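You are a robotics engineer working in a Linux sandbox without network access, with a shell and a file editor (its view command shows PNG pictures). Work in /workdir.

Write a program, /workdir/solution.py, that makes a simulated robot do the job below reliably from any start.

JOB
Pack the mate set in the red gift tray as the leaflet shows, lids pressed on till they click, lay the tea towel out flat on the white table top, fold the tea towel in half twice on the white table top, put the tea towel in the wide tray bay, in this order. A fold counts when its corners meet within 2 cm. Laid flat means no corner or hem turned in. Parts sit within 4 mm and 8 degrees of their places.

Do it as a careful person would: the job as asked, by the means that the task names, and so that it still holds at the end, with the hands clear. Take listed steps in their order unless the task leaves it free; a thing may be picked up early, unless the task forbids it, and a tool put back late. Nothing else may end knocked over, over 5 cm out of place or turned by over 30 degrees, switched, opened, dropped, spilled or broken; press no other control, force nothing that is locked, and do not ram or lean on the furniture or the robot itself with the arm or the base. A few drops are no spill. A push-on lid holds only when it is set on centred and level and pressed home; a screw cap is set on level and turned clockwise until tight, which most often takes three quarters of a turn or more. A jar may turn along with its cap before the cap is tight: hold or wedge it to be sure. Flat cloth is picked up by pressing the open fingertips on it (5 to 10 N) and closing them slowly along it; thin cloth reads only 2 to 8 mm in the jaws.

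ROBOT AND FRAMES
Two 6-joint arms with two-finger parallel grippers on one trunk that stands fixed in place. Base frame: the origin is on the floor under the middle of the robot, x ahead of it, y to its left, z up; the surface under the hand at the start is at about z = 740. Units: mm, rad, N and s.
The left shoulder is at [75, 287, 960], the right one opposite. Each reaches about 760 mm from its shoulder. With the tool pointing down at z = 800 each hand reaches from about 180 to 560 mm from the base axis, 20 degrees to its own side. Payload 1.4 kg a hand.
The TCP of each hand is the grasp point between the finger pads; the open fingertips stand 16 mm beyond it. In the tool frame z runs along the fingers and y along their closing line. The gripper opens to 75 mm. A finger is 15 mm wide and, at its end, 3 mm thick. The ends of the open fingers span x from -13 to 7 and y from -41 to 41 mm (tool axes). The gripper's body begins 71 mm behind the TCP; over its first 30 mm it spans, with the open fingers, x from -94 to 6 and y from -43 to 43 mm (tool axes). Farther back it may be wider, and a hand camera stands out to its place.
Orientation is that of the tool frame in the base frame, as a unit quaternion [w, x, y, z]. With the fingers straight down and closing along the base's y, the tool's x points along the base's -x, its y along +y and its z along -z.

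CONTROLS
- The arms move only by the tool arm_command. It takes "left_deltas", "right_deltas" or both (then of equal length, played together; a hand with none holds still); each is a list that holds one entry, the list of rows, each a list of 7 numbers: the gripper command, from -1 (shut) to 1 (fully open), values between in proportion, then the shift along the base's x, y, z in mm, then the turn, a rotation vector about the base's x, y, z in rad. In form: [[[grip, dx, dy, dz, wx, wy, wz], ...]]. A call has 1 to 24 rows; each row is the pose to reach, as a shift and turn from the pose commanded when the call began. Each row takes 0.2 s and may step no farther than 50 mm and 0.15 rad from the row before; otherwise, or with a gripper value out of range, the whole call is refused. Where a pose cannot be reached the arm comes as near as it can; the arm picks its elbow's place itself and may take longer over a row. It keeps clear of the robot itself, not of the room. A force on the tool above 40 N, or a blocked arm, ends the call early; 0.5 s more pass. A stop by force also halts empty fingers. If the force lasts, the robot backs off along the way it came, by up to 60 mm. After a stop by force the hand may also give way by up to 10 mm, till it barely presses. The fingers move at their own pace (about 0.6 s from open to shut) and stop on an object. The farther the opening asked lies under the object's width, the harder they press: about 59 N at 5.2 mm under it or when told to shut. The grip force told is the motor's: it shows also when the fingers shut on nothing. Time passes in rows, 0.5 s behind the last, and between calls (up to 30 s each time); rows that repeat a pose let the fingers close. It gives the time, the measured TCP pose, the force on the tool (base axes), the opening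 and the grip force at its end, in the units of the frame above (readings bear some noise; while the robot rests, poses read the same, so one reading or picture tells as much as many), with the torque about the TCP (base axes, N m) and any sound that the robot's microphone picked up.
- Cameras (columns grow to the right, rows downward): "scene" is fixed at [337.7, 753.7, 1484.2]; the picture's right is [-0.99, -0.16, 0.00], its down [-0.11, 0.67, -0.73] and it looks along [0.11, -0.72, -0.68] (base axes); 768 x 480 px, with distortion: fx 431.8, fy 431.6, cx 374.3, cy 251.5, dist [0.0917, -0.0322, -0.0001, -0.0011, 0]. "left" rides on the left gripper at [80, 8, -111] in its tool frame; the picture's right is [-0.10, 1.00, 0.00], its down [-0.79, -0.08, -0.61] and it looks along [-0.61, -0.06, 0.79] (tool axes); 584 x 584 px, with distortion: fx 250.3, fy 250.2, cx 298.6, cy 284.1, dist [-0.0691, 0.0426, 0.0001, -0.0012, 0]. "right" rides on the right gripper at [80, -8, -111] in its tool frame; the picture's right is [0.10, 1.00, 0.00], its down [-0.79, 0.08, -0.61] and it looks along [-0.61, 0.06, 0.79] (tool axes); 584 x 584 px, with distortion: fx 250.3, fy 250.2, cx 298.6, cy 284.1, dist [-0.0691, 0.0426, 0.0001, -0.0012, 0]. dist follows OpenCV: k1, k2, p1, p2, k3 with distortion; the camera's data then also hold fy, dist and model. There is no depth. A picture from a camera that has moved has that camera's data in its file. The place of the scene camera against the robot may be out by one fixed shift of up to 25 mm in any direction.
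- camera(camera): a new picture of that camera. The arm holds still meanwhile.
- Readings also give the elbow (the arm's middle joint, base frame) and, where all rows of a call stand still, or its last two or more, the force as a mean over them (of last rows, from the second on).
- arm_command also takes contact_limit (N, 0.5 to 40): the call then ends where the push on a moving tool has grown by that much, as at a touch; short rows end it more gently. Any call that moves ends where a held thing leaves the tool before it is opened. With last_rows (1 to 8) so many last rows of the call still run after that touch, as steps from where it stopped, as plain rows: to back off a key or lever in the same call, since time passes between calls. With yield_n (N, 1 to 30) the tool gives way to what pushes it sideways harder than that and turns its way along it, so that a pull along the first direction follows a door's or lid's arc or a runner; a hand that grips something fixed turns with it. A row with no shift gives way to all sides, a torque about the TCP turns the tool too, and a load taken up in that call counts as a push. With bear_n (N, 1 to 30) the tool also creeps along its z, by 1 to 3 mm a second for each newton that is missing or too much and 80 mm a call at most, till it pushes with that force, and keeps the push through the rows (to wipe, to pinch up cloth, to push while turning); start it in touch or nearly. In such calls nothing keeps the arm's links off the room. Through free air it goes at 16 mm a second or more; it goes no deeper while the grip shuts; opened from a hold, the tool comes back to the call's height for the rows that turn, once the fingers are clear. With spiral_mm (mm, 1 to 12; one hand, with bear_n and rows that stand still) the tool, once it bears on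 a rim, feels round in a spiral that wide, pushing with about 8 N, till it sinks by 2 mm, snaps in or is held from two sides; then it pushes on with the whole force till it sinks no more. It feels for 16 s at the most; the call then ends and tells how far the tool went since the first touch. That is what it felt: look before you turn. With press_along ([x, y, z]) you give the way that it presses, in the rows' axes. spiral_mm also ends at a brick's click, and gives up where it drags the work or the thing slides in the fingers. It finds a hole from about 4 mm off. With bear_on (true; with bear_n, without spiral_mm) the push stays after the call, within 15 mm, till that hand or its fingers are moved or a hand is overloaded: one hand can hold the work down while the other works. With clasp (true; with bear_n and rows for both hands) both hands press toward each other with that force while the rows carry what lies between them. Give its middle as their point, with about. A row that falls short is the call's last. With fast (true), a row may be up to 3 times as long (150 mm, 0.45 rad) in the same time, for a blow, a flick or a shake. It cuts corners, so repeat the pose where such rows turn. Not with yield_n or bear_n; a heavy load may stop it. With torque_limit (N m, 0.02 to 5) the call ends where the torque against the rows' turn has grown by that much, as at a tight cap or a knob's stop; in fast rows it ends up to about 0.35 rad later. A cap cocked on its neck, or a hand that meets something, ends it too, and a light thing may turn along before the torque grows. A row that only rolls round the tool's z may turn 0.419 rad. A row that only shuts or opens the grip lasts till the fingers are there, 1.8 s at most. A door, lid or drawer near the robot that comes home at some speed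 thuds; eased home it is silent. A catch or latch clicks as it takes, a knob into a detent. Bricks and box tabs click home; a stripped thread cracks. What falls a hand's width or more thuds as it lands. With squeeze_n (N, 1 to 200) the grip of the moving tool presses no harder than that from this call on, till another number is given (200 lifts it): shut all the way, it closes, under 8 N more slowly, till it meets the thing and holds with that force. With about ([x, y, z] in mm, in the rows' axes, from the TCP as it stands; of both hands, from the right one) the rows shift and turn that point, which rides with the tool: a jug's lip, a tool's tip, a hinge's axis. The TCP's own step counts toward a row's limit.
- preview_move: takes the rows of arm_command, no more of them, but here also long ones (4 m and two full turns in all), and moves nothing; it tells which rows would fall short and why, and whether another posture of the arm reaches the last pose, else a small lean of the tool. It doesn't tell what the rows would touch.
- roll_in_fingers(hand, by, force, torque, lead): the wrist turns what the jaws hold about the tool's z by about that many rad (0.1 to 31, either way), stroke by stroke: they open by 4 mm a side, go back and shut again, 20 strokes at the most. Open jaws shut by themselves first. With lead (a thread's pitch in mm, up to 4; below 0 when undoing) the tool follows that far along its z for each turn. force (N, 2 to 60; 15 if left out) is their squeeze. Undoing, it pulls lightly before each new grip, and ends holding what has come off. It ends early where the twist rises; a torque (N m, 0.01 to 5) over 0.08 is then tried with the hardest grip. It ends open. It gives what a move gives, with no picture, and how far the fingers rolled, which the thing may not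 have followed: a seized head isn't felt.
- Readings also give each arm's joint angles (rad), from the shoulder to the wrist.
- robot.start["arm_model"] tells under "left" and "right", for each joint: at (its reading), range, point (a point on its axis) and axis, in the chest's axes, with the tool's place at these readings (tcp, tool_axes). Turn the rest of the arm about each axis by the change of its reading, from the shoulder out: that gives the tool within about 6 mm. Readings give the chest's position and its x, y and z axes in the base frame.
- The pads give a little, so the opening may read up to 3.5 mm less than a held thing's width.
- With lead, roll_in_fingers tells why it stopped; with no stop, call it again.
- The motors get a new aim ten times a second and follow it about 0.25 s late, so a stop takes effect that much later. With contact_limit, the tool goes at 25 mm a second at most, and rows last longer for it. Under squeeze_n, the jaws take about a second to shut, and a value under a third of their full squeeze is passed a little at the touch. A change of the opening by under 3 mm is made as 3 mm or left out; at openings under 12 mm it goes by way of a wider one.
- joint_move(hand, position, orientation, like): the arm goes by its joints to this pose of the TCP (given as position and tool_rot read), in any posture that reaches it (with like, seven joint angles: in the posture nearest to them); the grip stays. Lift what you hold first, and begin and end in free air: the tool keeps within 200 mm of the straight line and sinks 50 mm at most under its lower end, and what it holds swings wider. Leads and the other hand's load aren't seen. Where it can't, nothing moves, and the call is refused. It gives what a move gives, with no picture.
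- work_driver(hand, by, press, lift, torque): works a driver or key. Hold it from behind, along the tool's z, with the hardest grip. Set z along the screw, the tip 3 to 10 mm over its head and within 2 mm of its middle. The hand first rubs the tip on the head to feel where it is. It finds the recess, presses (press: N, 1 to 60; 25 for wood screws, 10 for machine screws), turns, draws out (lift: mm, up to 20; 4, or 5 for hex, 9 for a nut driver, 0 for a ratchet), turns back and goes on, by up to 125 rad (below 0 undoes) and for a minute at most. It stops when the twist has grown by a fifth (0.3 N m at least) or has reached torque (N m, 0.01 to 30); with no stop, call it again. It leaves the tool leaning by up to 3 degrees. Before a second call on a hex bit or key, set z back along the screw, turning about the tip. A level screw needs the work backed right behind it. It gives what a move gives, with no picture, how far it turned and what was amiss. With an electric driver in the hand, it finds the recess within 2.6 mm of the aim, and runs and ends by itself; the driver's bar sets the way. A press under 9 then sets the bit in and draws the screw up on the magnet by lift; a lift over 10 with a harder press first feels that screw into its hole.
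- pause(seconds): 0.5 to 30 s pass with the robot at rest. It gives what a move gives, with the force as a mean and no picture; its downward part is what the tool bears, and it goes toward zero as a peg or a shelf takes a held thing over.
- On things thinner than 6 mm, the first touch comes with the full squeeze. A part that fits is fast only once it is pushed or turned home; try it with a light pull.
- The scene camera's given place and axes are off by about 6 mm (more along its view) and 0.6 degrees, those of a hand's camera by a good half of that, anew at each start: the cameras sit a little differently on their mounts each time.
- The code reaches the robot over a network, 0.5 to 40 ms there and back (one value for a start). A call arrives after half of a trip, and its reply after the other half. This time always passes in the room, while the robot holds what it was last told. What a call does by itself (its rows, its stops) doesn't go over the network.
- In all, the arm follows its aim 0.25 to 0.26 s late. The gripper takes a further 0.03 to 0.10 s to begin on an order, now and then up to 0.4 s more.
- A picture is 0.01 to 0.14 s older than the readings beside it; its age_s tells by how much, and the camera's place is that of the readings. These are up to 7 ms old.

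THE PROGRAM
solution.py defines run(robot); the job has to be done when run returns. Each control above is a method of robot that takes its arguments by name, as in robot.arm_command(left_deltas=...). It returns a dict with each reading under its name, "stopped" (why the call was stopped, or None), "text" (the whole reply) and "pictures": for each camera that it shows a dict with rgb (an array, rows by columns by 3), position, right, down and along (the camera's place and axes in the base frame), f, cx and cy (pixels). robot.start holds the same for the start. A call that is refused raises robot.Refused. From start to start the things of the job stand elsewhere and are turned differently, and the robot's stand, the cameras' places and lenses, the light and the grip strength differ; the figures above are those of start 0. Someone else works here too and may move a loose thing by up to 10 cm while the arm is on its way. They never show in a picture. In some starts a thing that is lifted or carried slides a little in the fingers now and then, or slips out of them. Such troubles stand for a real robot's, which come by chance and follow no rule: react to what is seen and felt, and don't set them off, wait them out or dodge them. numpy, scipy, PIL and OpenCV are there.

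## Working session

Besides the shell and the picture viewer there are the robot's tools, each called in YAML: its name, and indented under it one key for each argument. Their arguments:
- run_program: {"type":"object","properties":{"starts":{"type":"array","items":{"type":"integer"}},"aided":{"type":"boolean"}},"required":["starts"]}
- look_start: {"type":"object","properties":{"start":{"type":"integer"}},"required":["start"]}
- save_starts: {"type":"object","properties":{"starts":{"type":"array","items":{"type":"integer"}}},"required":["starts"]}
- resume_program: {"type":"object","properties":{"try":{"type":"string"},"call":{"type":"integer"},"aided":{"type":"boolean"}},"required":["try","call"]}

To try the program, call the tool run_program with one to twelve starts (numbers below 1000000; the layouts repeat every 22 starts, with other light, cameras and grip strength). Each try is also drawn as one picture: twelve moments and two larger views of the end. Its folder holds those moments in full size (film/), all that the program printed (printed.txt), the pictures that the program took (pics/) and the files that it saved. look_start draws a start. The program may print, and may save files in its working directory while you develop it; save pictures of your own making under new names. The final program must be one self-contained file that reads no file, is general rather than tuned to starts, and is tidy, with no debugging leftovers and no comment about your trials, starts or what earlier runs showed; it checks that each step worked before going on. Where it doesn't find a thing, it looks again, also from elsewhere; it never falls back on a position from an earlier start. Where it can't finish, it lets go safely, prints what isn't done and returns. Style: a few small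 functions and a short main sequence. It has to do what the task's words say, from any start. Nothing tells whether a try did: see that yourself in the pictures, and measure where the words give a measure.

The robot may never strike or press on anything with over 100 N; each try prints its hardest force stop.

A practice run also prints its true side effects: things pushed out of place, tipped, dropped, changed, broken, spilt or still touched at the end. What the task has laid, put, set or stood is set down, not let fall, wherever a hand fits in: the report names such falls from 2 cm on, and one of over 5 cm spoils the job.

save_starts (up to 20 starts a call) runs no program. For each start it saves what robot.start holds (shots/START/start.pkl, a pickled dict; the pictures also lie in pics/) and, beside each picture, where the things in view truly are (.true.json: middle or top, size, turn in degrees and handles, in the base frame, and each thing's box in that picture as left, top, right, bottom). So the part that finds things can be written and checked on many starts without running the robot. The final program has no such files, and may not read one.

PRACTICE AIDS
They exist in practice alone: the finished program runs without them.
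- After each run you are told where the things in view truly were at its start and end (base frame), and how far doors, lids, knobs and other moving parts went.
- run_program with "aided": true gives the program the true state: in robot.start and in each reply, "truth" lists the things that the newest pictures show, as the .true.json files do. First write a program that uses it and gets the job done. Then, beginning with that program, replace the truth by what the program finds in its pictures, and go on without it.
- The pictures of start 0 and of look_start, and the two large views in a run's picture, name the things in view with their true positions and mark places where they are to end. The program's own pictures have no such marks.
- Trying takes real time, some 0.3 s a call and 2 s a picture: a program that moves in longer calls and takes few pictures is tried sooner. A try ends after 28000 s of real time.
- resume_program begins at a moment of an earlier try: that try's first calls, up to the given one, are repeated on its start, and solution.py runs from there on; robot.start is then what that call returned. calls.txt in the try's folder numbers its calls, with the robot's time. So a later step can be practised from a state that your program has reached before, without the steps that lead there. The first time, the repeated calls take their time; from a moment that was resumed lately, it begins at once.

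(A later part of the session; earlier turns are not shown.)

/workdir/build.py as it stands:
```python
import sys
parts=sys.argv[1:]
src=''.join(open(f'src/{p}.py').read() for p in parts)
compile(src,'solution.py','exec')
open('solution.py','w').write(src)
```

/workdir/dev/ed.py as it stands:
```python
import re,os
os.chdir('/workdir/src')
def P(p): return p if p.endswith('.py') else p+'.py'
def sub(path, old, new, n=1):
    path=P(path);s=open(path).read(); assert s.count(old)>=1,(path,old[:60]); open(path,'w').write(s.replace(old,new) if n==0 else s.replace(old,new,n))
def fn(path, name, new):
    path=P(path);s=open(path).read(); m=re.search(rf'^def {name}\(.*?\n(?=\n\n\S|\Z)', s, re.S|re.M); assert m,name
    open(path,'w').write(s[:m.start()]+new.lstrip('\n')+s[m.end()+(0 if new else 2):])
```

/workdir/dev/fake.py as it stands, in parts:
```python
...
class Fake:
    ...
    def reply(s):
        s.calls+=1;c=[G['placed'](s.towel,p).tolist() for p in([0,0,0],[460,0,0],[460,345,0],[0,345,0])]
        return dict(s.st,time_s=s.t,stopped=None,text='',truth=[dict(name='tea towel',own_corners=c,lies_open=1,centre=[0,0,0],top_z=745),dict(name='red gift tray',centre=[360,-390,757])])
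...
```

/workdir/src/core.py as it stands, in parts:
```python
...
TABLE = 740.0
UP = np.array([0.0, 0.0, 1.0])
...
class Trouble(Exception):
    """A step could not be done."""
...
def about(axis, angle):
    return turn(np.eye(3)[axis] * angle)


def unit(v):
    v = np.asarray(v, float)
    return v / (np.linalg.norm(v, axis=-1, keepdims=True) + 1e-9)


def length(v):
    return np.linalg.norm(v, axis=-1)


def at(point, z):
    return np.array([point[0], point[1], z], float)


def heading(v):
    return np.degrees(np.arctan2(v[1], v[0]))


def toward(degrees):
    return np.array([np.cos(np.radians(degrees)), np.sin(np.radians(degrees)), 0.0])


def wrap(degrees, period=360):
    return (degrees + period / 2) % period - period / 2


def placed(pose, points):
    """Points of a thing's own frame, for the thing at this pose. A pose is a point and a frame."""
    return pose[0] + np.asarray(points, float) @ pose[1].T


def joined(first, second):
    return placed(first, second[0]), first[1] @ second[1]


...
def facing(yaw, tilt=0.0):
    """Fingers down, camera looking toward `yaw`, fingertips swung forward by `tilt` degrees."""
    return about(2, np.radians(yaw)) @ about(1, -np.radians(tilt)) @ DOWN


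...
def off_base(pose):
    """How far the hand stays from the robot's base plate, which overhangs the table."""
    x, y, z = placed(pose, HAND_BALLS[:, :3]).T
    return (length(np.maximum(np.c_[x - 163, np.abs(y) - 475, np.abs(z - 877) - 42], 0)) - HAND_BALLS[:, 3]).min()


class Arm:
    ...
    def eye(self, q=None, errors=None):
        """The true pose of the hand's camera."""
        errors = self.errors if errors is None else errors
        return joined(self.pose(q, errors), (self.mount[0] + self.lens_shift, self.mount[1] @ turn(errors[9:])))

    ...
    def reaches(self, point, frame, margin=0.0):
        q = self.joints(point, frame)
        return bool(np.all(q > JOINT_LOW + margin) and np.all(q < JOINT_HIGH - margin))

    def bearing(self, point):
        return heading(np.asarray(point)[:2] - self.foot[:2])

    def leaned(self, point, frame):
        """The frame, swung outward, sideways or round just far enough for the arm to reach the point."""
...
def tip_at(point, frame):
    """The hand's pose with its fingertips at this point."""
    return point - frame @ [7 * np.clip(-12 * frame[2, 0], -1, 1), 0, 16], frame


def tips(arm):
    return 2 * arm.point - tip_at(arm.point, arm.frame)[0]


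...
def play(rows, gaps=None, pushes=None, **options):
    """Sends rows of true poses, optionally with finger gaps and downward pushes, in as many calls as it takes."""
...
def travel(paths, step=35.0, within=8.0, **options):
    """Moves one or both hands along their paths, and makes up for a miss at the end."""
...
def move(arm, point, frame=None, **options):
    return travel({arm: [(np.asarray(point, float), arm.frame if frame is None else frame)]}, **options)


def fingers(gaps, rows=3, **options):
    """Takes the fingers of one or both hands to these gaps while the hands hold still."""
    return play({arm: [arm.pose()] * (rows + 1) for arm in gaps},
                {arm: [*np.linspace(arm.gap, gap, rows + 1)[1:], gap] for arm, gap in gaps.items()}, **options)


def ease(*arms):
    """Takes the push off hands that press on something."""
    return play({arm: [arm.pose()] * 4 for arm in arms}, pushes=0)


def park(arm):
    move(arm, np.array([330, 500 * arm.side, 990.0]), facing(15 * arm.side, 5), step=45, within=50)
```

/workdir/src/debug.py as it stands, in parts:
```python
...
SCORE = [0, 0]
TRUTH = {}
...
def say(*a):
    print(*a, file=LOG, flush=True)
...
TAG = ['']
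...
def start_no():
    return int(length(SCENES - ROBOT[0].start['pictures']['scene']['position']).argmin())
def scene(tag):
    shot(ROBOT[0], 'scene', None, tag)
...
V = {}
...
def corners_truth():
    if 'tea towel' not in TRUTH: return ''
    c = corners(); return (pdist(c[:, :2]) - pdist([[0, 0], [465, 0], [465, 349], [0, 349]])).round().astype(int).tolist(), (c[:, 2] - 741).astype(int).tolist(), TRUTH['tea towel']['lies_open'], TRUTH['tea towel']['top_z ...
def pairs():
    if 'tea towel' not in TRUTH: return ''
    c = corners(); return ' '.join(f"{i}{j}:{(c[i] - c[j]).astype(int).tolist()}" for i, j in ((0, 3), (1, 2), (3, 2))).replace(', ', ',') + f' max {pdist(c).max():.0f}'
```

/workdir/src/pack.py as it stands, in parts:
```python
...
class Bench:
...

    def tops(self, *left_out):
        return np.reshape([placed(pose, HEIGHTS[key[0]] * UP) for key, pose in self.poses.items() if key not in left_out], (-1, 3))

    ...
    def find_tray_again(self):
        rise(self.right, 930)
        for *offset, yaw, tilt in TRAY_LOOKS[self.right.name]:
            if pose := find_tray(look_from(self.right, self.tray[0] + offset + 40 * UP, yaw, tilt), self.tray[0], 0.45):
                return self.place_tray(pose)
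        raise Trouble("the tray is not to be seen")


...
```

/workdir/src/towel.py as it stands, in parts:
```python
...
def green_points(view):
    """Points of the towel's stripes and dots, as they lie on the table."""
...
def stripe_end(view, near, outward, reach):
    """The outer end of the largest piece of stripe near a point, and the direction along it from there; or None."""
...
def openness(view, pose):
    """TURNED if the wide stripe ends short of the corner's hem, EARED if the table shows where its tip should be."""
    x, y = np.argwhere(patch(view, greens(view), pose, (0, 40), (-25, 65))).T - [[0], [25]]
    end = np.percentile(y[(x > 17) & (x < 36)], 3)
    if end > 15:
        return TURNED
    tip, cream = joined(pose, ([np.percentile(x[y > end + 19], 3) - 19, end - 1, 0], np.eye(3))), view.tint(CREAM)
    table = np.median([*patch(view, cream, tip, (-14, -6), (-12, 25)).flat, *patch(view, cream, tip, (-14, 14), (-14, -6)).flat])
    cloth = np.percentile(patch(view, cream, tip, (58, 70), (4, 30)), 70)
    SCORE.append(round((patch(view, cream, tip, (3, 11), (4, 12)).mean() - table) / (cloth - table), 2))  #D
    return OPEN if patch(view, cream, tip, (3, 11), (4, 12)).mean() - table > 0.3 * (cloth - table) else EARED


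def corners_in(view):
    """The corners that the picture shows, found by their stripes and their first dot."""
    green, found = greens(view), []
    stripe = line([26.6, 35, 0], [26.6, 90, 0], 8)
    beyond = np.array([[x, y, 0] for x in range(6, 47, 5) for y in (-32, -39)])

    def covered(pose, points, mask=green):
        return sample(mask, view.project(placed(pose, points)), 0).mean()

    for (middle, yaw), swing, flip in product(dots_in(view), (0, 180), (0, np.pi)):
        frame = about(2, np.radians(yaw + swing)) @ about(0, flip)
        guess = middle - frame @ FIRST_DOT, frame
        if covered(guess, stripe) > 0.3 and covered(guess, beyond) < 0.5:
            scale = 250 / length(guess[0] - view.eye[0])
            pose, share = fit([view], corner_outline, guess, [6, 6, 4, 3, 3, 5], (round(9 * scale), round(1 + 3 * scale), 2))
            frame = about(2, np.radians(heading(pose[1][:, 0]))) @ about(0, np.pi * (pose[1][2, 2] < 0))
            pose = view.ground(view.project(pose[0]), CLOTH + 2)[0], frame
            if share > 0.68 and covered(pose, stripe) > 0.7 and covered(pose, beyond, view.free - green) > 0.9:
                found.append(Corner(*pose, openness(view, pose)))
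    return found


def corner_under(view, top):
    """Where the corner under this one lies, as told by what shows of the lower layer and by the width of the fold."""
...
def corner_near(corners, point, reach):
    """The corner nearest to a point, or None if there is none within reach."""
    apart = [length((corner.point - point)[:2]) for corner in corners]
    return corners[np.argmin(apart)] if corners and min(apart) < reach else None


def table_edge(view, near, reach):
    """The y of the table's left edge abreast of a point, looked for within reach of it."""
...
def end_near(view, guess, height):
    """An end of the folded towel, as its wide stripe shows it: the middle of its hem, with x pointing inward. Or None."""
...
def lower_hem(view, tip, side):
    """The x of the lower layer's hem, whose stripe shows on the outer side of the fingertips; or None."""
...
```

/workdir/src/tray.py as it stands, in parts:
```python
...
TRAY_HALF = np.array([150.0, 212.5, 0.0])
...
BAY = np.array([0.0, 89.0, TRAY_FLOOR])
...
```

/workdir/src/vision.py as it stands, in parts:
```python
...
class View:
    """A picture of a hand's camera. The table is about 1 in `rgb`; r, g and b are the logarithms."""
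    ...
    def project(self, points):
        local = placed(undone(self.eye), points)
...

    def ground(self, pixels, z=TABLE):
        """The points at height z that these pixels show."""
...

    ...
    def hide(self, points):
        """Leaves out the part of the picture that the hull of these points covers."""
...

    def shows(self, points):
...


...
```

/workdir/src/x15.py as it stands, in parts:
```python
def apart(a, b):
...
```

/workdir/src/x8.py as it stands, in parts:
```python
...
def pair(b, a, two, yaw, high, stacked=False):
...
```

View /workdir/v/a.png

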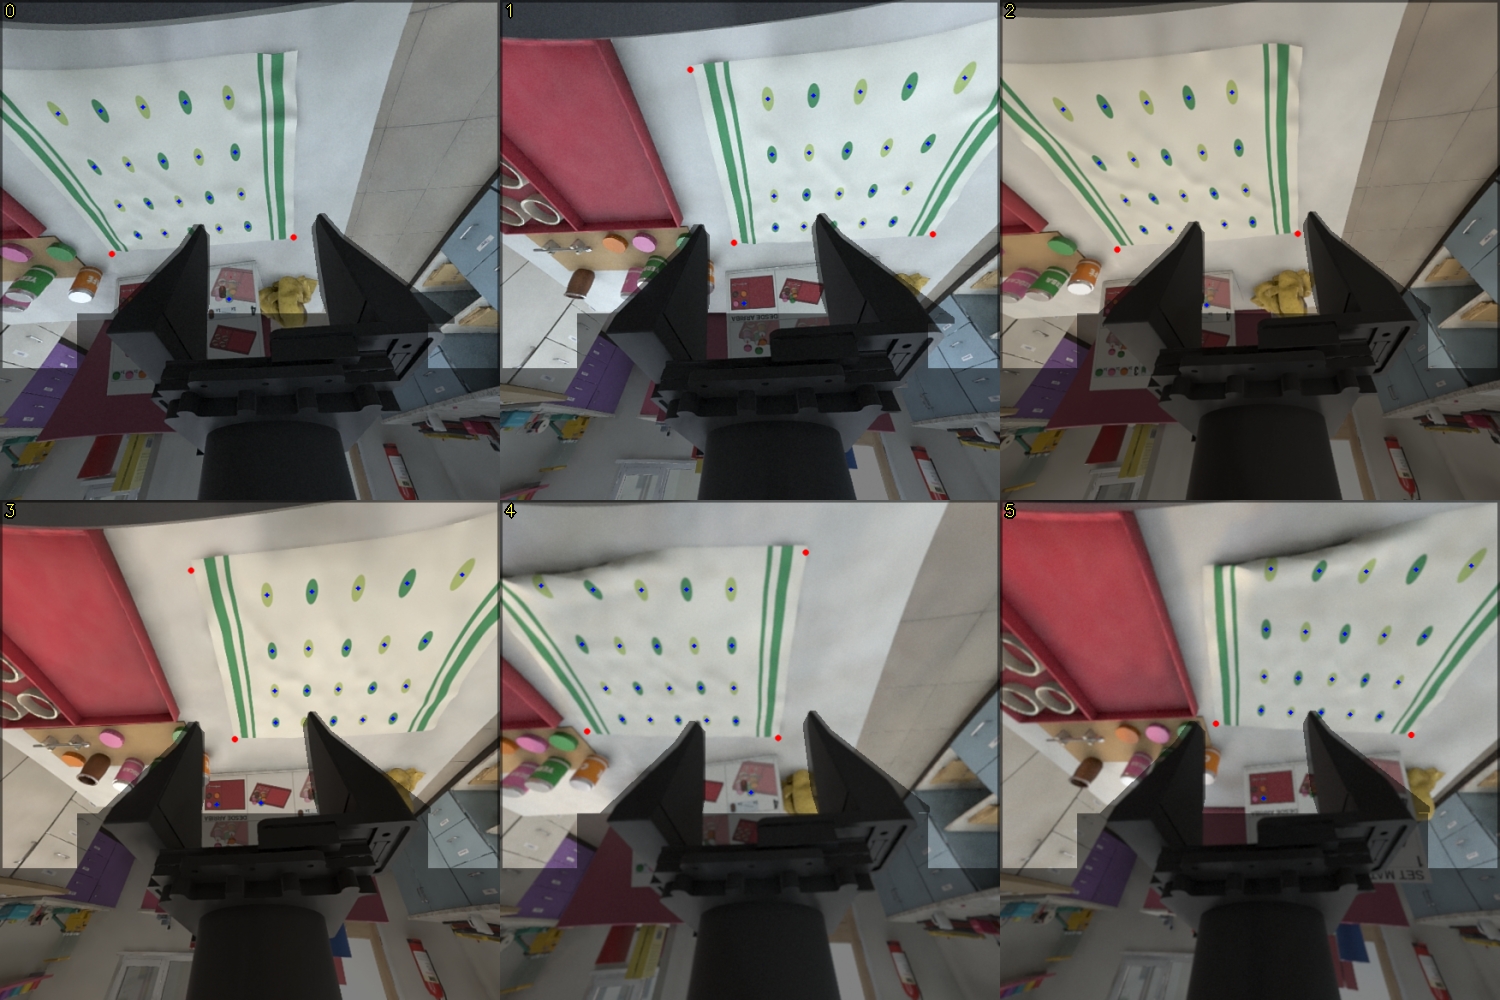

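```bash
cd /workdir/dev && cat > e62.py <<'EOF'
from ed import *
sub('towel', '''            frame = about(2, np.radians(heading(pose[1][:, 0]))) @ about(0, np.pi * (pose[1][2, 2] < 0))
            pose = view.ground(view.project(pose[0]), CLOTH + 2)[0], frame
            if share > 0.68 and covered(pose, stripe) > 0.7 and covered(pose, beyond, view.free - green) > 0.9:
''', '''            if share > 0.68 and covered(pose, stripe) > 0.7 and covered(pose, beyond, view.free - green) > 0.9:
                frame = about(2, np.radians(heading(pose[1][:, 0]))) @ about(0, np.pi * (pose[1][2, 2] < 0))
                pose = view.ground(view.project(pose[0]), CLOTH + 2)[0], frame
''')
sub('towel', '''    end = np.percentile(y[(x > 17) & (x < 36)], 3)
    if end > 15:
        return TURNED
''', '''    end = np.percentile([*y[(x > 17) & (x < 36)], 65], 3)
    if end > 15 or y.max() < 45:
        return TURNED
''')
sub('pack', '''    def tops(self, *left_out):''', '''    def doubt(self, reason):
        """Gives up the present try, unless it is too late for another."""
        if not self.late:
            raise Trouble(reason)
        print(f"In doubt: {reason}.")

    def tops(self, *left_out):''')
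EOF
python3 e62.py
cat > ../src/hands.py <<'EOF'


# ---------------------------------------------------------------- handling cloth

CORNER_GRIP = np.array([29.0, 12.0, 0.0])


def yaw_of(frame):
    return wrap(heading(frame[:, 1]) - 90)


def pinch_pose(arm, point, yaw, leeway=10):
    """The point, or else the nearest that can be reached, with a steep frame near this yaw that has level fingertips."""
    best = np.clip((point[0] - 480) / 4, 0, 16) * np.cos(np.radians(yaw))
    options = sorted(product(range(-leeway, leeway + 1, 10), range(-36, 61, 4)), key=lambda pair: abs(pair[0]) + abs(pair[1] - best))
    for shift in range(0, 80, 8):
        spot = np.maximum(point + shift * unit(at([390, point[1]], point[2]) - point), [205, -1000, 0])
        for swing, tilt in options:
            poses = [tip_at(at(spot, TABLE + z), facing(yaw + swing, tilt)) for z in (0, 60)]
            if all(arm.reaches(*pose, 0.04) and off_base(pose) > 0 for pose in poses):
                return spot, poses[0][1]
    raise Trouble(f"the {arm.name} hand cannot reach the towel")


def reachable(arm, point, frame):
    """The hand's pose with its fingertips at a point; it leans away from the frame only as reach demands."""
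    return tip_at(point, arm.leaned(*tip_at(point, frame)))


def sweep(paths, frames, step=30.0, within=12.0):
    """Takes the fingertips of one or both hands along these points."""
    travel({arm: [reachable(arm, np.maximum(point, [195, -1000, 0]), frames[arm]) for point in points]
            for arm, points in paths.items()}, step, within)


def towel_view(bench, arm, point, frame):
    """A picture from this pose of the open hand, without the packed half of the tray."""
    arm.gap = 75
    move(arm, point, arm.leaned(point, frame), step=45, within=25)
    view = View(arm)
    view.hide(placed(bench.tray, [(x, y, z) for x in (-150, 150) for y in (-212, -40) for z in (0, 100)]))
    return view


def look_down(bench, arm, point, frame, height):
    """A close picture of a place on the table, from a hand that stands much as it will when it grips there."""
    return towel_view(bench, arm, np.clip(at(point, CLOTH) - frame @ [35, 0, height], [205, -1000, 0], [500, 1000, 1200]), frame)


def hover(spots, heights):
    return {arm: [tip_at(at(point, TABLE + z), frame) for z in heights] for arm, (point, frame) in spots.items()}


def has_cloth(*arms):
    return all(arm.gap < 9 and 0.7 < arm.opening < 22 and arm.grip > 1.5 for arm in arms)


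def close_on(spots, push=7):
    """Closes the fingertips along the cloth that they press on, and lifts a little. Tells whether they hold it."""
    def rows(heights):
        return {arm: [tip_at(at(point, floor[arm] + z), frame) for z in heights] for arm, (point, frame) in spots.items()}

    floor, start = {arm: tips(arm)[2] for arm in spots}, max(arm.gap for arm in spots)
    say('floor', [round(float(z - TABLE), 1) for z in floor.values()])  #D
    for _ in range(8):
        gap = np.clip(max(arm.opening for arm in spots) - 4, 0, start)
        gaps = np.r_[np.linspace(gap, 0, 3 + int(gap / 5)), 0, 0, 0, 0]
        if not play(rows(0 * gaps), {arm: np.where(gaps > 12, gaps, 0) for arm in spots}, push)["stopped"]:
            break
    play(rows([0, 0, 6, 12, 12]), pushes=[3, 0, 0, 0, 0])
    say('held', [(arm.opening, arm.grip) for arm in spots])  #D
    return has_cloth(*spots)


def pinch(arm, spot, gap, push):
    """Comes down on a spot, a point and a frame, with the fingers this far open, and pinches the cloth."""
    arm.gap = gap
    travel(hover({arm: spot}, [110, 25]), 40, 4)
    play(hover({arm: spot}, [16, 8, 3, 2, 2, 2]), pushes=[0, 0, 0, 2, 4, 5])
    return close_on({arm: spot}, push)


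def pinch_corner(arm, corner, gap):
    """Pinches a corner. The fingers come from within and open there, so that they first lay over what stands up."""
    def rows(way):
        return {arm: [tip_at(at(point + corner[1] @ [x, y, 0], TABLE + z), frame) for x, y, z in way]}

    point, frame = pinch_pose(arm, placed(corner, CORNER_GRIP), heading(-corner[1][:, 0] * arm.side) - 90, 90)
    say('take_end', arm.name, True, point, 0, round(yaw_of(frame)), gap)  #D
    arm.gap = 13
    travel(rows([(22, 55, 75), (22, 52, 20)]), 40, 5)
    way = [(21, 38, 16), (20, 24, 14), (18, 10, 13), (16, 0, 12), (11, 0, 12), (5, 0, 12), *[(0, 0, z) for z in (12, 12, 7, 3, 2, 2, 2)]]
    play(rows(way), {arm: [13] * 4 + [22, 32] + [gap] * 7}, [0] * 10 + [2, 4, 5])
    return close_on({arm: (point, frame)})


def raise_hands(arms):
    """Draws the hands up from the table, round the robot's base plate."""
    sweep({arm: [np.maximum(tips(arm) + z * UP, [x, -1000, 0]) for x, z in ((215, 35), (262, 70), (280, 130))] for arm in arms},
          {arm: arm.frame for arm in arms}, 25, 40)


def release(bench, *arms):
    """Lays what the hands hold on the free part of the table, opens them and draws them up out of the cloth."""
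    if high := [arm for arm in arms if arm.gap < 9 and tips(arm)[2] > TABLE + 45]:
        places = {arm: np.clip(tips(arm), [0, bench.tray_edge + 45, TABLE + 90], [500, bench.tray_edge + 600, 2000]) for arm in high}
        sweep({arm: [place, at(place, TABLE + 20)] for arm, place in places.items()}, {arm: facing(yaw_of(arm.frame)) for arm in high})
    if low := [arm for arm in arms if tips(arm)[2] < TABLE + 110]:
        fingers({arm: max(50, arm.gap) for arm in low})
        raise_hands(low)


def smooth_out(outward, start=12, end=56):
    """Opens the fingers along the cloth, each hand in its direction: the inner finger stays and the outer one draws the cloth flat."""
    spots = {arm: (tips(arm) - arm.gap / 2 * outward[arm] * (arm.gap > 9), arm.frame) for arm in outward}
    play(hover({arm: (tips(arm), arm.frame) for arm in outward}, (5, 2, 2, 2)), pushes=[0, 1, 2, 2])
    gaps = np.linspace(start, end, 6)
    play({arm: [tip_at(at(point + outward[arm] * gap / 2, tips(arm)[2]), frame) for gap in gaps] for arm, (point, frame) in spots.items()},
         {arm: gaps for arm in outward}, 2)
    ease(*outward)
    return spots


def stroke(spots, outward):
    """Lifts the fingers, sets the inner one on its spot again and smooths the cloth farther outward."""
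    travel(hover({arm: (tips(arm), arm.frame) for arm in spots}, [38]), 20, 20)
    for arm in spots:
        arm.gap = 24
    travel(hover({arm: (point + 12 * outward[arm], frame) for arm, (point, frame) in spots.items()}, (38, 38, 30)), 25, 3)
    smooth_out(outward, 24, 66)


def sideways(arms):
    return {arm: unit(at(arm.frame[:, 1], 0)) * arm.side for arm in arms}


def sweep_open(arm, corner, insets, height=9):
    """Sweeps a corner that is turned in open along its diagonal, and smooths it outward from each of these insets."""
    outward = -unit(corner[1] @ [1, 1, 0])
    for inset in insets:
        spots = [pinch_pose(arm, corner[0] - outward * back, wrap(heading(outward) - 90, 180), 20) for back in (inset + 45, inset)]
        arm.gap = 13
        travel({arm: [tip_at(at(spots[k][0], TABLE + z), spots[1][1]) for k, z in ((0, 70), (0, height + 3), (1, height))]}, 22, 6)
        smooth_out({arm: unit(at(arm.frame[:, 1], 0)) * np.sign(arm.frame[:, 1] @ outward)}, 13, 72)
        move(arm, arm.point + 45 * UP, step=20, within=30)
    raise_hands([arm])


# ---------------------------------------------------------------- taking hold of the towel

HANG_WAY = (0, 480), (0, 600), (0, 600), (0, 600), (110, 575), (150, 470), (200, 400), (270, 330), (350, 260), (430, 200), (430, 200)


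def take_corner(bench, arm, end, outward):
    """Pinches the corner, or else the end of the stripe, at one end of a long edge. Returns the yaw for holding it, or None."""
    for attempt in range(3):
        view = look_down(bench, arm, end - 25 * outward, pinch_pose(arm, end - 15 * outward, 0, 90)[1], 140)
        corner = corner_near(corners_in(view), end, 60)
        if not corner or corner.frame[:, 0] @ outward > -0.2 or corner.openness == TURNED:
            break
        if pinch_corner(arm, joined(corner, (np.array([2, 5, 0]) * attempt, np.eye(3))), 44 + 5 * attempt):
            return wrap(yaw_of(arm.frame) - heading(-corner.frame[:, 0] * arm.side) + 90)
        release(bench, arm)
    return take_stripe(bench, arm, end, unit(outward * [2.5, 1, 0]), reach=90)


def find_stripe_end(bench, arm, near, outward, yaw, reach):
    """The end of a stripe, at its height as two pictures tell it, and the direction along it; or None."""
    rays, heights = [], CLOTH + np.arange(0, 50, 2.0)[:, None]
    for _ in range(4):
        view = look_down(bench, arm, near + 15 * outward + 60 * len(rays) * np.cross(outward, UP), facing(yaw), 140)
        if not (found := stripe_end(view, near, outward, reach)):
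            return None
        if length((found[0] - near)[:2]) < 40:
            rays.append(view.ground(view.project(found[0]), heights))
        near = found[0]
        if len(rays) == 2:
            near = rays[0][length(rays[0] - rays[1]).argmin()]
            break
    say('stripe_end', near, found[1], len(rays))  #D
    return near, found[1]


def take_stripe(bench, arm, near, outward, yaw=0, inset=13, aside=4, gap=42, push=7, reach=200):
    """Pinches the hem at the end of a stripe. Returns the yaw for holding it, or None."""
    for attempt in range(4):
        if found := find_stripe_end(bench, arm, near, outward, yaw, reach):
            near, inward = found
            aligned = heading(inward * (-1 if outward[0] > 0.5 else 1))
            point = near + (inset + 6 * attempt - 0.3 * (near[2] - CLOTH)) * inward + (aside + 6 * attempt) * toward(aligned - 90 * arm.side)
            spot = pinch_pose(arm, at(np.maximum(point, [0, bench.tray_edge + 40, 0]), CLOTH), aligned, 90)
            say('take_end', arm.name, False, spot[0], 0, round(yaw_of(spot[1])), gap)  #D
            if pinch(arm, spot, gap, push):
                return float(np.clip(wrap(yaw_of(arm.frame) - aligned), -60, 60))
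            release(bench, arm)
    return None


def trailing_end(bench, arm, point, outward):
    """The green point that lies farthest out in a direction, as seen from above a place; or None."""
    TAG[0] = 'T drag'  #D
    green = green_points(look_down(bench, arm, point, facing(0), 220))
    TAG[0] = 'T end'  #D
    green = green[green[:, 1] > bench.tray_edge + 10]
    return green[(green @ outward).argmax()] if len(green) else None


def take_heap(bench, green):
    """Draws a heap open by the end of its top stripe and takes the two corners that this lays bare. Returns the yaws for holding it."""
    left, right, y = bench.left, bench.right, bench.right_edge + 45
    near = min(green[list(np.unravel_index(cdist(green, green).argmax(), (len(green),) * 2))], key=lambda end: end[0])
    frames = {left: facing(0), right: facing(10, 10)}
    if take_stripe(bench, right, green.mean(0) + [20, -80, 0], toward(-80), yaw=70, inset=30, aside=0, gap=48, push=10) is None:
        return {right: None}
    start = tips(right)
    sweep({right: [start + [0, -20, 25], at(start + [10, -70, 0], TABLE + 150), [380, near[1] - 190, TABLE + 230],
                   [390, near[1] - 270, TABLE + 150], [390, near[1] - 320, TABLE + 70]]}, frames)
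    end = trailing_end(bench, left, near + [30, -60, 0], toward(135))
    if end is None or end[1] < max(tips(right)[1] + 230, bench.tray_edge + 60):
        park(left)
        sweep({right: [at(tips(right), TABLE + 260), [340, y + 230, TABLE + 260], [320, y + 90, TABLE + 100], [300, y, TABLE + 20]]}, frames)
        release(bench, right)
        park(right)
        end = trailing_end(bench, left, [290, y + 150, 0], toward(135))
    if end is None or take_stripe(bench, left, end, toward(190)) is None:
        return {right: None}
    raise_hands([left, right])
    if has_cloth(right):
        sweep({right: [[380, y, TABLE + 150], [355, y, TABLE + 60], [345, y, TABLE + 20]],
               left: [[370, y + 330, TABLE + 170], *[[345, y + 350, TABLE + 170]] * 2]}, frames)
        release(bench, right)
    sweep({left: [[335, y + 440, TABLE + 120]]}, frames)
    end = trailing_end(bench, right, [330, y + 50, 0], toward(205))
    return {left: 0, right: None if end is None else take_stripe(bench, right, end, toward(185))}


def hand_over(bench, holder, taker):
    """Lets the towel hang free from one hand and draws it down to that hand's side. The other pinches the corner that hung lowest."""
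    y, outward = bench.tray_edge + 210 - 120 * holder.side, toward(90 * taker.side)
    park(taker)
    raise_hands([holder])
    points = [at(tips(holder), TABLE + 380), *(np.array([320, y + holder.side * out, TABLE + z]) for out, z in HANG_WAY)]
    poses = [reachable(holder, point, facing(holder.bearing(point), (point[2] - TABLE) / 6)) for point in points]
    travel({holder: poses[:5]}, 30, 40)
    scene('high')  #D
    play({holder: poses[5:]}, fast=True)
    scene('drawn')  #D
    end = trailing_end(bench, taker, [320, y + 60 * holder.side, 0], outward) if has_cloth(holder) else None
    return None if end is None else take_stripe(bench, taker, end, outward, reach=80)


def take_diagonal(bench, corners, green):
    """Takes the towel, however it lies, by two opposite corners. Returns the yaws for holding it."""
    left, right, yaw = bench.left, bench.right, None
    within = [corner for corner in corners if length(corner.point - right.foot) < 600 and corner.point[1] > bench.tray_edge + 30]
    if green[:, 1].max() < bench.tray_edge + 70:
        point = green[length(green - placed(bench.tray, BAY + [100, 55, 0])).argmin()]
        yaw = 0 if pinch(right, pinch_pose(right, point, 0), 50, 10) else None
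    elif within:
        yaw = take_corner(bench, right, within[0].point, -within[0].frame[:, 0])
    elif take_stripe(bench, left, green[green[:, 1].argmax()], toward(90), reach=120) is not None:
        yaw = hand_over(bench, left, right)
        release(bench, left)
    return {right: yaw, left: None if yaw is None or hand_over(bench, right, left) is None else 0}


def take_edge(bench, ends):
    """Takes the towel by the right and the left end of an edge, each a point and a way outward. Returns the yaws for holding it."""
    left, right = bench.left, bench.right
    park(left)
    if (yaw := take_corner(bench, right, *ends[0])) is None:
        return {right: None}
    offset = at(tips(right) - ends[1][0], 0)
    if offset[1] > -250:  # the right hand makes room for the left
        x = ends[1][0][0] + np.sign(offset[0]) * min(abs(offset[0]), np.sqrt(max(offset @ offset - 290 ** 2, 0)))
        raise_hands([right])
        sweep({right: [[np.clip(x, 290, 480), ends[1][0][1] - 290, TABLE + 90]]}, {right: right.frame})
    return {right: yaw, left: take_corner(bench, left, *ends[1])}


def take_free_corner(bench):
    """The towel lies doubled along its diagonal. The left hand changes over to the right hand's neighbour along the long edge."""
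    release(bench, bench.left)
    end = trailing_end(bench, bench.left, [430, tips(bench.right)[1] + 340, 0], toward(38))
    return None if end is None else take_corner(bench, bench.left, end, toward(15))


# ---------------------------------------------------------------- laying the towel out

DIAGONAL = 440.0  # hands that can draw farther apart than this hold opposite corners
LANDING = (326, 350), (232, 318), (218, 215), (180, 170), (128, 143), (86, 105), (55, 85), (35, 58), (20, 40), (5, 21), (0, 10)
OTHER_EDGE = {"near": "far", "far": "near"}


def stretch(bench, frames, start):
    """Draws the raised hands apart until the towel is taut. Returns the y of each hand, or None after a slip."""
    left, right = bench.left, bench.right
    span = length(tips(left) - tips(right))
    for wanted in np.arange(np.clip(span - 25, 270, 560), 580, 20):
        sweep({right: [[400, start, 960]], left: [[400, start + wanted, 960]]}, frames, within=40)
        span = tips(left)[1] - tips(right)[1]
        say('stretch', round(wanted), round(span))  #D
        if not has_cloth(left, right):
            return None
        if 9 < wanted - span < 40:
            break
    return {right: start, left: start + span - 6}


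def lay_out(bench, yaws, edge):
    """Lets the towel hang from both hands and lays it down so quickly that its hem trails as it lands.

    The held edge ends as the near or the far one. Returns the hands' span, or 0 after a slip."""
    def points(way):
        return {arm: [np.array([x, y, TABLE + z]) for x, z in way] for arm, y in sides.items()}

    frames = {arm: facing(yaw, 16 * (edge == "far") * np.cos(np.radians(yaw))) for arm, yaw in yaws.items()}
    raise_hands(frames)
    if not (sides := stretch(bench, frames, bench.right_edge + 45)):
        return 0
    span = sides[bench.left] - sides[bench.right]
    way = [(537 - distance if edge == "far" else 218 + distance, height * (1 if span < DIAGONAL else 0.8)) for distance, height in LANDING]
    sweep(points([(380, 375), (way[0][0], 375), *[way[0]] * 4]), frames, 20)
    scene('hang')  #D
    play({arm: [reachable(arm, point, frames[arm]) for point in path] for arm, path in points(way[1:-2]).items()}, fast=True)
    sweep(points(way[-2:]), {arm: pinch_pose(arm, at([way[-1][0], sides[arm]], CLOTH), yaw)[1] for arm, yaw in yaws.items()}, 25)
    say('RESULT lay', edge, round(span)); scene('lay ' + edge)  #D
    if span < DIAGONAL and all(abs(yaw) < 35 for yaw in yaws.values()):
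        smooth_out(sideways(frames))
    return span


def overview(bench):
    """The corners and the green points of the towel, from four pictures of the left hand."""
    park(bench.right)
    seen, green, corners = [], [], []
    for x, y in ((280, 400), (390, 400), (370, 110), (270, 90)):
        view = towel_view(bench, bench.left, np.array([x, bench.right_edge + y, 1020]), facing(0, 6))
        seen += [(length(corner.point - view.eye[0]), corner) for corner in corners_in(view)]
        green.append(green_points(view))
    for _, corner in sorted(seen, key=lambda entry: entry[0]):
        corners += [] if corner_near(corners, corner.point, 40) else [corner]
    say('corners', [(c.point[:2].round(), 'TEO'[c.openness]) for c in corners])  #D
    if sum(map(len, green)) < 30:
        raise Trouble("the towel is not to be seen")
    return corners, np.vstack(green)


def flat_corners(corners):
    """Near right, near left, far right and far left corner, if three or four lie as those of a flat towel; else None."""
    for first in corners:
        places = [joined(first, (at(TOWEL * [x, y], 0), about(1, x * np.pi) @ about(0, y * np.pi))) for y in (0, 1) for x in (0, 1)]
        four = [corner_near(corners, point, 70) for point, _ in places]
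        found = [k for k in range(4) if four[k]]
        if len(found) > 2 and abs(first.frame[1, 0]) > 0.95:
            misses = pdist([four[k].point for k in found]) - pdist([places[k][0] for k in found])
            say('flat misses', misses)  #D
            if np.abs(misses).max() < 20:
                four = [four[k] or Corner(four[k ^ 1].point + four[k ^ 2].point - four[k ^ 3].point, places[k][1], TURNED) for k in range(4)]
                return sorted(four, key=lambda corner: (corner.frame[0, 1] < 0, corner.frame[1, 0] < 0))
    return None


def uncurl(bench, corner):
    """Looks closely at a corner that seems turned in, and sweeps it open if it is. Returns it as it then shows."""
    arm, other = (bench.left, bench.right)[::1 if corner.frame[1, 0] < 0 else -1]
    park(other)
    for attempt in range(3):
        TAG[0] = 'T uncurl'  #D
        inside = placed(corner, [30, 20, 0])
        view = look_down(bench, arm, inside, pinch_pose(arm, inside, 0, 90)[1], 170)
        corner = corner_near(corners_in(view), corner.point, 30) or corner._replace(openness=TURNED)
        say('RESULT uncurl', attempt, corner.point[:2], 'TEO'[corner.openness], SCORE[-1], corners_truth())  #D
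        if corner.openness == OPEN or attempt == 2:
            return corner
        sweep_open(arm, corner, (100, 57) if corner.openness == TURNED else (57,))


def edge_ends(corners, green, edge):
    """The right and the left end of the near or the far edge, each with its outward direction."""
    outwards = [toward(side * (45 if edge == "far" else 135)) for side in (-1, 1)]
    points = np.vstack([green, *(corner.point for corner in corners)])
    return [(points[(points @ outward).argmax()], outward) for outward in outwards]


def promise(corners, green, edge, laid):
    """How good an edge is to take the towel by: best with open corners, and not the one that was laid last."""
    (right, _), (left, _) = edge_ends(corners, green, edge)
    marks = [corner.openness if (corner := corner_near(corners, end, 55)) else EARED for end in (right, left)]
    return min(marks) - 1.2 * (laid[-1:] == [edge]) - laid[-2:].count(edge) / 2 - 9 * (left[1] - right[1] < 330)


def spread(bench, heaped):
    """Lifts and lays the towel until it lies flat. Returns its corners."""
    laid, turns = [], 0
    while True:
        TAG[0] = 'T overview'  #D
        corners, green = overview(bench)
        say('STATE', len(laid), corners_truth(), laid)  #D
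        if four := flat_corners(corners):
            corners = [corner if corner.openness == OPEN else uncurl(bench, corner) for corner in four]
            if min(corner.openness for corner in corners) >= (OPEN if turns < 2 else EARED):
                say('FLAT', len(laid), corners_truth())  #D
                return corners
        if bench.late:
            raise Trouble("the towel does not lie flat")
        TAG[0] = 'T end'  #D
        edge = max(OTHER_EDGE, key=lambda edge: promise(corners, green, edge, laid))
        say('RESULT plan', edge, promise(corners, green, edge, laid), bool(four))  #D
        if promise(corners, green, edge, laid) > -5 and (len(corners) > 1 or len(laid) % 4 < 3):
            yaws = take_edge(bench, edge_ends(corners, green, edge))
        else:
            park(bench.left)
            edge, yaws = "near", take_heap(bench, green) if heaped and not laid else take_diagonal(bench, corners, green)
        if four and [corner.openness for corner in corners].count(TURNED) < 2:  # a corner is tucked under: turn the towel over
            edge, turns = OTHER_EDGE[edge], turns + 1
        laid.append(edge)
        if None not in yaws.values() and lay_out(bench, yaws, edge) > DIAGONAL and edge == "near":
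            yaws[bench.left] = take_free_corner(bench)
            if None not in yaws.values():
                lay_out(bench, yaws, edge)
        release(bench, bench.right, bench.left)
EOF
cat > ../src/fold.py <<'EOF'


# ---------------------------------------------------------------- folding the towel

FOLD_WAY = [(485, 325, 60), (445, 315, 58), (400, 298, 55), (350, 270, 50), (315, 240, 45), (302, 205, 40), (308, 170, 35),
            (335, 130, 22, 12), (365, 85, 12, 26), (385, 45, 6, 30)]
TURN_WAY = [(0.06, 55, 15), (0.2, 110, 0), (0.36, 165, -5), (0.5, 190, -10), (0.64, 165, -15), (0.8, 110, -25), (0.92, 62, -42),
            (0.98, 34, -52), (1, 22, -52)]
HALF_WIDTH = TOWEL[1] / 4  # of the folded towel


def end_pose(point, inward):
    """An end of the folded towel: the middle of its hem, with x pointing inward at this heading."""
    return at(point, CLOTH), about(2, np.radians(inward))


def other_end(end):
    return joined(end, (np.array([TOWEL[0] + 5, 0, 0]), about(2, np.pi)))


def pitched(arm, point, frame, pitch, lean=0):
    """The hand's pose with its fingertips at a point, leaning outward and swung forward by as much of this pitch as it can."""
    frames = [about(0, -np.radians(lean * arm.side)) @ about(1, -np.radians(angle)) @ frame for angle in np.arange(pitch, -12, -4)]
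    poses = [pose for pose in (tip_at(point, frame) for frame in frames) if arm.reaches(*pose, 0.03) and off_base(pose) > 8]
    return poses[0] if poses else reachable(arm, point, frames[0])


def carry(sides, frames, way, step, within=30):
    """Takes both hands side by side along a way of (x, height over the table, pitch, lean). An x may be told for each hand."""
    travel({arm: [pitched(arm, np.array([x[arm] if isinstance(x, dict) else x, y, TABLE + z]), frames[arm], *angles) for x, z, *angles in way]
            for arm, y in sides.items()}, step, within)


def fold_over(bench, far_corners):
    """Lifts the towel by its far corners, lays its lower half down and draws the upper half over it. Returns its left end."""
    arms = [bench.right, bench.left]
    TAG[0] = 'T far'  #D
    yaws = take_edge(bench, [(point, toward(angle)) for point, angle in zip(far_corners, (-45, 45))])
    if None in yaws.values():
        raise Trouble("the towel's corners could not be pinched")
    frames = {arm: facing(yaws[arm], -np.degrees(np.arcsin(arm.frame[2, 0]))) for arm in arms}
    carry({arm: tips(arm)[1] for arm in arms}, frames, [({arm: min(tips(arm)[0], 515) for arm in arms}, 50, 18), (480, 130, 38)], 30, 40)
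    sides = stretch(bench, {arm: about(1, -0.7) @ frames[arm] for arm in arms}, bench.tray_edge + 150)
    if not sides or sides[bench.left] - sides[bench.right] > DIAGONAL:
        raise Trouble("the towel is not held by its long edge")
    carry(sides, frames, [(440, 320, 55), *[(505, 375, 60)] * 3, (505, 345, 60), *FOLD_WAY], 18)
    TAG[0] = 'T fold1 aim'  #D
    right, left = (lower_hem(View(arm), tips(arm), arm.side) for arm in arms)
    say('RESULT hems', right and round(right), left and round(left), (corners()[:, :2] + bench.d[:2]).astype(int).tolist() if TRUTH else '')  #D
    goals = dict(zip(arms, np.array([right or (left or 438) + 12, left or (right or 450) - 12]) - 16))
    carry(sides, frames, [({arm: x - 8 for arm, x in goals.items()}, 30, 5, 10), (goals, 12, 0, 0)], 12, 4)
    inward = heading(tips(bench.right) - tips(bench.left))
    end = end_pose(tips(bench.left) - 33 * toward(inward) - 70 * toward(inward + 90), inward)
    outward = sideways(arms)
    stroke(smooth_out(outward), outward)
    release(bench, *arms)
    park(bench.right)
    return end


def look_at_end(bench, arm, end, height=CLOTH + 6):
    """An end of the folded towel as the hand sees it from above, and the picture."""
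    for above, inside in ((210, 20), (270, 60)):
        view = look_down(bench, arm, placed(end, [inside, 0, 0]), facing(0), above)
        if seen := end_near(view, end, height):
            return seen, view
    raise Trouble("the folded towel is not where it should be")


def stacked_corners(view, end, side):
    """The top corner at one side of an end and the corner under it. Without a top corner: two points far apart."""
    place = placed(end, [0, side * HALF_WIDTH, 0])
    top = corner_near(corners_in(view), place, 60)
    return [top.point, corner_under(view, top)] if top and top.openness > TURNED else [place, place + 100 * UP]


def first_fold(bench, far_corners):
    """Folds the towel lengthwise, again if the corners do not meet. Returns its left end."""
    for _ in range(3):
        end, pairs_seen = fold_over(bench, far_corners), []
        TAG[0] = 'T fold1 check'  #D
        for side, guess in ((-1, other_end(end)), (1, end)):
            end, view = look_at_end(bench, bench.left, guess)
            pairs_seen.append(stacked_corners(view, end, side))
        say('RESULT fold1', [pdist(pair).round().tolist() for pair in pairs_seen], pairs())  #D
        if max(pdist(pair).max() for pair in pairs_seen) < 14:
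            return end
        far_corners = [top for top, _ in pairs_seen]
        if bench.late:
            break
    bench.doubt("the corners of the first fold do not meet")
    return end


def shove(arm, end, press, goal, gap=70, push=3):
    """Presses the open fingertips on a spot of the folded towel and slides its end to a goal. Returns where the end should then be."""
    swing, shift = wrap(heading(goal[1][:, 0]) - heading(end[1][:, 0])), placed(goal, press) - placed(end, press)
    arm.gap, spot = gap, {arm: pinch_pose(arm, placed(end, press), -swing * 2 / 3, 0)}
    travel(hover(spot, [80, 32]), 40, 8)
    play(hover(spot, [18, 10, 6, 6, 6]), pushes=[0, 0, 1, push, push])
    start, frame = tips(arm), arm.frame
    for attempt in range(3):
        miss = at(start + shift - tips(arm), 0)
        if attempt and length(miss) < 3.5:
            break
        shares = np.r_[np.linspace(0, 1, 2 + int(max(length(miss) / 18, abs(swing) / 6 * (attempt == 0))))[1:], 1, 1]
        play({arm: [reachable(arm, at(tips(arm) + share * (miss + (4 + 3 * attempt) * unit(miss)), start[2]),
                              about(2, np.radians(swing * max(share, attempt > 0))) @ frame) for share in shares]}, pushes=push)
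        say('shove', shift, round(swing), 'miss', tips(arm) - start - shift, round(wrap(yaw_of(arm.frame) - yaw_of(frame) - swing)))  #D
    turned = about(2, np.radians(yaw_of(arm.frame) - yaw_of(frame)))
    end = joined((at(tips(arm) - turned @ start, 0), turned), end)
    ease(arm)
    raise_hands([arm])
    return end


def slide_out(bench, end):
    """Slides the folded towel until its left end overhangs the table a little. Returns that end."""
    for attempt in range(5):
        TAG[0] = 'T slide'  #D
        end, view = look_at_end(bench, bench.left, end)
        bench.table_edge = bench.table_edge if attempt else table_edge(view, end[0] + [0, 130, 0], 170)
        hem = np.array([end[0][0] if attempt else 305, bench.table_edge + 22, CLOTH])
        way = hem[1] - end[0][1]
        say('RESULT edge', round(bench.table_edge - bench.tray_edge, 1), 'way', round(way), pairs())  #D
        if abs(way) < 4.5 or attempt == 4:
            return end
        goal = end_pose(hem, heading(other_end(end)[0] + [0, way, 0] - hem))
        end = shove(bench.left, end, [100 if way > 0 else 365, 0, 0], goal)


def slant(lean, tilt, yaw):
    """Fingers that lean across their jaws, tips toward the robot's right."""
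    return about(2, np.radians(yaw)) @ about(0, -np.radians(lean)) @ facing(0, tilt)


def grip_overhang(bench, hem, yaw):
    """Grips all layers of an edge that overhangs the table, one finger coming from below. Returns the grip's depth and the hand's tilt."""
    def rows(way):
        return {arm: [tip_at(at(hem + out * toward(yaw + 90), TABLE + z) - gap / 2 * frame[:, 1], frame) for out, z, gap in way]}

    arm = bench.left
    options = sorted(product((35, 30), range(4, 41, 3)), key=lambda pair: pair[1] - 2 * pair[0])
    lean, tilt = next((pair for pair in options if arm.reaches(*tip_at(at(hem - [0, 10, 0], TABLE + 40), slant(*pair, yaw)), 0.03)), options[-1])
    frame = slant(lean, tilt, yaw)
    for depth in min(hem[1] - bench.table_edge - 4, 23) - np.array([0, 4, 8]):
        arm.gap, low = 75, -depth / np.tan(np.radians(lean)) - 0.45 * depth
        travel(rows([(22, 70, 75), (22, low + 10, 75), (10, low, 75)]), 30, 6)
        travel(rows([(-depth, low, 75)]), 10, 3)
        TAG[0] = 'T under'; View(arm)  #D
        way = np.c_[-depth - np.array([0, 0, 0, 1, 3, 5, 6, 6, 6, 6]), [*np.linspace(low + 8, 16, 6), 16, 16, 16, 16], [66, 56, 46, 36, 26, 14, 0, 0, 0, 0]]
        play(rows(way), {arm: way[:, 2]})
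        say('RESULT held', arm.opening, lean, tilt, 'depth', round(depth), 'yaw', round(yaw)); TAG[0] = 'T held'; View(arm)  #D
        if has_cloth(arm):
            return depth + 6, tilt
        arm.gap = 75
        travel({arm: [arm.pose()] * 3 + rows([(22, low + 10, 75)])[arm]}, 12, 20)
    raise Trouble("the towel's overhanging edge could not be gripped")


def draw_out(arm, outward):
    """Opens a hand that leans on an edge of the towel, and draws its lower finger out from under it."""
    point, upper = tips(arm), arm.frame[:, 1] * np.sign(arm.frame[2, 1])
    way = [(13, 0, 0), (22, 4, 0), (28, 14, 0), (28, 26, 2), (28, 38, 10), (28, 46, 30)]
    play({arm: [tip_at(point + gap / 2 * upper + out * outward + z * UP, arm.frame) for gap, out, z in way]}, {arm: [gap for gap, *_ in way]})
    raise_hands([arm])


def second_fold(bench, left_end):
    """Takes the left end where it overhangs the table and turns it over onto the right end. Returns that end."""
    arm, left_end = bench.left, slide_out(bench, left_end)
    TAG[0] = 'T aim'  #D
    end, view = look_at_end(bench, arm, other_end(left_end))
    lower = stacked_corners(view, end, -1)
    yaws = heading(left_end[1][:, 0]) + 90, heading(end[1][:, 0]) - 90
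    depth, tilt = grip_overhang(bench, left_end[0], yaws[0])
    start, goal = tips(arm), placed(end, [depth - 17, 0, 0])
    way = [tip_at(at(start + share * (goal - start), TABLE + z), slant(lean, tilt, yaws[0] + share * (yaws[1] - yaws[0]))) for share, z, lean in TURN_WAY]
    travel({arm: way[:7]}, 20, 30)
    TAG[0] = 'T arc low'; View(arm)  #D
    travel({arm: way[7:]}, 12, 4)
    TAG[0] = 'T arc laid'; View(arm); say('RESULT laid2', pairs())  #D
    if not has_cloth(arm):
        raise Trouble("the towel slipped")
    draw_out(arm, -end[1][:, 0])
    for attempt in range(2):
        TAG[0] = 'T fold2 done'  #D
        seen, view = look_at_end(bench, arm, end)
        upper = stacked_corners(view, seen, -1)
        say('RESULT fold2', [pdist(pair).max().round() for pair in (lower, upper, [*lower, upper[0]])], pairs(), TRUTH and TRUTH['tea towel']['top_z'])  #D
        if attempt or pdist(upper) < 100:
            break
        sweep_open(arm, joined(end, ([0, -HALF_WIDTH, 0], np.eye(3))), (100, 57), 21)
    if max(pdist(upper).max(), pdist([*lower, upper[0]]).max() if pdist(lower) < 100 else 0) > LIMIT[0]:
        bench.doubt("the corners of the second fold do not meet")
    return seen


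# ---------------------------------------------------------------- the folded towel's way into the bay

PACKET_MIDDLE = np.array([116.0, 0, 0])
PACKET_GRIP = np.array([100, -HALF_WIDTH, 0])
RIM_WAY = (-200, 230, 62), (115, 220, 66), (115, 215, 66), (115, 165, 66), (100, 145, 64), (68, 120, 60), (35, 95, 56), (5, 70, 52), (-18, 50, 48)


def take_packet(bench, end):
    """Turns the folded towel a quarter round, slides its hems over the table's edge and grips them. Returns its end, from the fingertips."""
    arm = bench.left
    goal = end_pose([446, bench.table_edge + 33 - HALF_WIDTH], 180)
    end = shove(arm, end, [110, -40, 0], (goal[0] - [0, 25, 0], goal[1]), push=5)
    for attempt in range(5):
        TAG[0] = 'T turned'  #D
        end, _ = look_at_end(bench, arm, end)
        hem, swing = placed(end, PACKET_GRIP), wrap(heading(end[1][:, 0]), 180)
        way = bench.table_edge + 33 - hem[1]
        say('RESULT turned', 'way', round(way), 'swing', round(swing), 'x', round(hem[0]), pairs())  #D
        if abs(way) < 5 and abs(swing) < 8 or attempt == 4:
            break
        press = PACKET_MIDDLE + [0, 25 * (way < 0), 0]
        end = shove(arm, end, press, end_pose([hem[0] + PACKET_GRIP[0], goal[0][1]], 180), push=5)
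    depth, _ = grip_overhang(bench, hem, swing)
    return end_pose(PACKET_GRIP * [1, 1, 0] + [0, depth, 0], 180)


def lay_on_rim(bench, held):
    """Carries the hanging packet to the tray and lays it down, half in the bay and half on the rim. Returns its end."""
    arm, start, yaw = bench.left, tips(bench.left), heading(bench.tray[1][:, 0])
    way = [(at(start - [0, back, 0], TABLE + z), slant(lean, 0, yaw)) for back, z, lean in ((5, 60, 42), (25, 150, 52), (50, 225, 60))]
    way += [(placed(bench.tray, [-placed(held, PACKET_MIDDLE)[0], TRAY_HALF[1] - inside, z]), slant(lean, 0, yaw)) for inside, z, lean in RIM_WAY]
    way = [reachable(arm, *pose) for pose in way]
    travel({arm: way[:6]}, 22, 30)
    TAG[0] = 'T carried'; View(arm); scene('carried'); say('RESULT carried', pairs())  #D
    if not has_cloth(arm):
        raise Trouble("the towel slipped")
    travel({arm: way[6:]}, 14, 6)
    TAG[0] = 'T on rim'; View(arm); say('RESULT on rim', pairs())  #D
    end = joined((at(tips(arm), 0), bench.tray[1]), held)
    draw_out(arm, bench.tray[1][:, 1])
    park(arm)
    return end


def draw_into_bay(bench, end):
    """Slides the packet off the rim, to the middle of the bay."""
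    arm, goal = bench.right, joined(bench.tray, (at(BAY, 2) + PACKET_MIDDLE - [0, 5, 0], about(2, np.pi)))
    for attempt in range(4):
        TAG[0] = 'T bay look'  #D
        end, view = look_at_end(bench, arm, end, CLOTH + (10 if attempt else 22))
        miss, swing = placed(end, PACKET_MIDDLE) - placed(goal, PACKET_MIDDLE), wrap(heading(goal[1][:, 0]) - heading(end[1][:, 0]))
        say('RESULT bay', miss[:2], round(swing), pdist(stacked_corners(view, end, -1)).round(), pairs(), TRUTH and TRUTH['tea towel']['top_z'])  #D
        if length(miss) < 16 and abs(swing) < 7:
            TRUTH and say('RESULT place', (corners() + bench.d - placed(bench.tray, BAY)).astype(int).tolist())  #D
            return
        end = shove(arm, end, PACKET_MIDDLE + [0, np.clip(miss[1] - 25, 0, 55), 0], goal, gap=34)
    raise Trouble("the towel does not lie in the bay")


def pack_towel(bench):
    """Spreads, folds and packs the towel, and begins again if a step fails."""
    for attempt in range(20):
        try:
            far_corners = [corner.point for corner in spread(bench, heaped=not attempt and not V.get('again'))[2:]]
            end = second_fold(bench, first_fold(bench, far_corners))
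            with suppress(Trouble):
                bench.find_tray_again()
            park(bench.right)
            return draw_into_bay(bench, lay_on_rim(bench, take_packet(bench, end)))
        except Trouble as trouble:
            say('RESULT trouble', trouble)  #D
            release(bench, bench.right, bench.left)
            if bench.late:
                raise
    raise Trouble("the towel is not packed")
LIMIT = [18]
EOF
cat > ../src/x32.py <<'EOF'
PATIENCE = 5000
STOP = 1090
class Stop(Exception): pass
_note = note
def note(reply, *a):
    _note(reply, *a)
    if reply['time_s'] > STOP: raise Stop()
FULL = lambda: start_no() % 2 == 0
_pack_set, _pack_towel, _towel_view = pack_set, pack_towel, towel_view
def pack_set(b):
    if FULL(): _pack_set(b)
def towel_view(b, *a):
    view = _towel_view(b, *a)
    if not FULL(): view.hide(placed(b.tray, [(x, y, z) for x in (165, 380) for y in (-260, 250) for z in (0, 90)]))
    return view
def pack_towel(b):
    while True:
        _pack_towel(b); say('RESULT PACKED'); V['again'] = True
EOF
cd ..; python3 build.py core vision tray parts pack towel hands fold main debug x32; grep -n "def hide_board" -A6 src/*.py | head -12
```

```text
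(no output)
```

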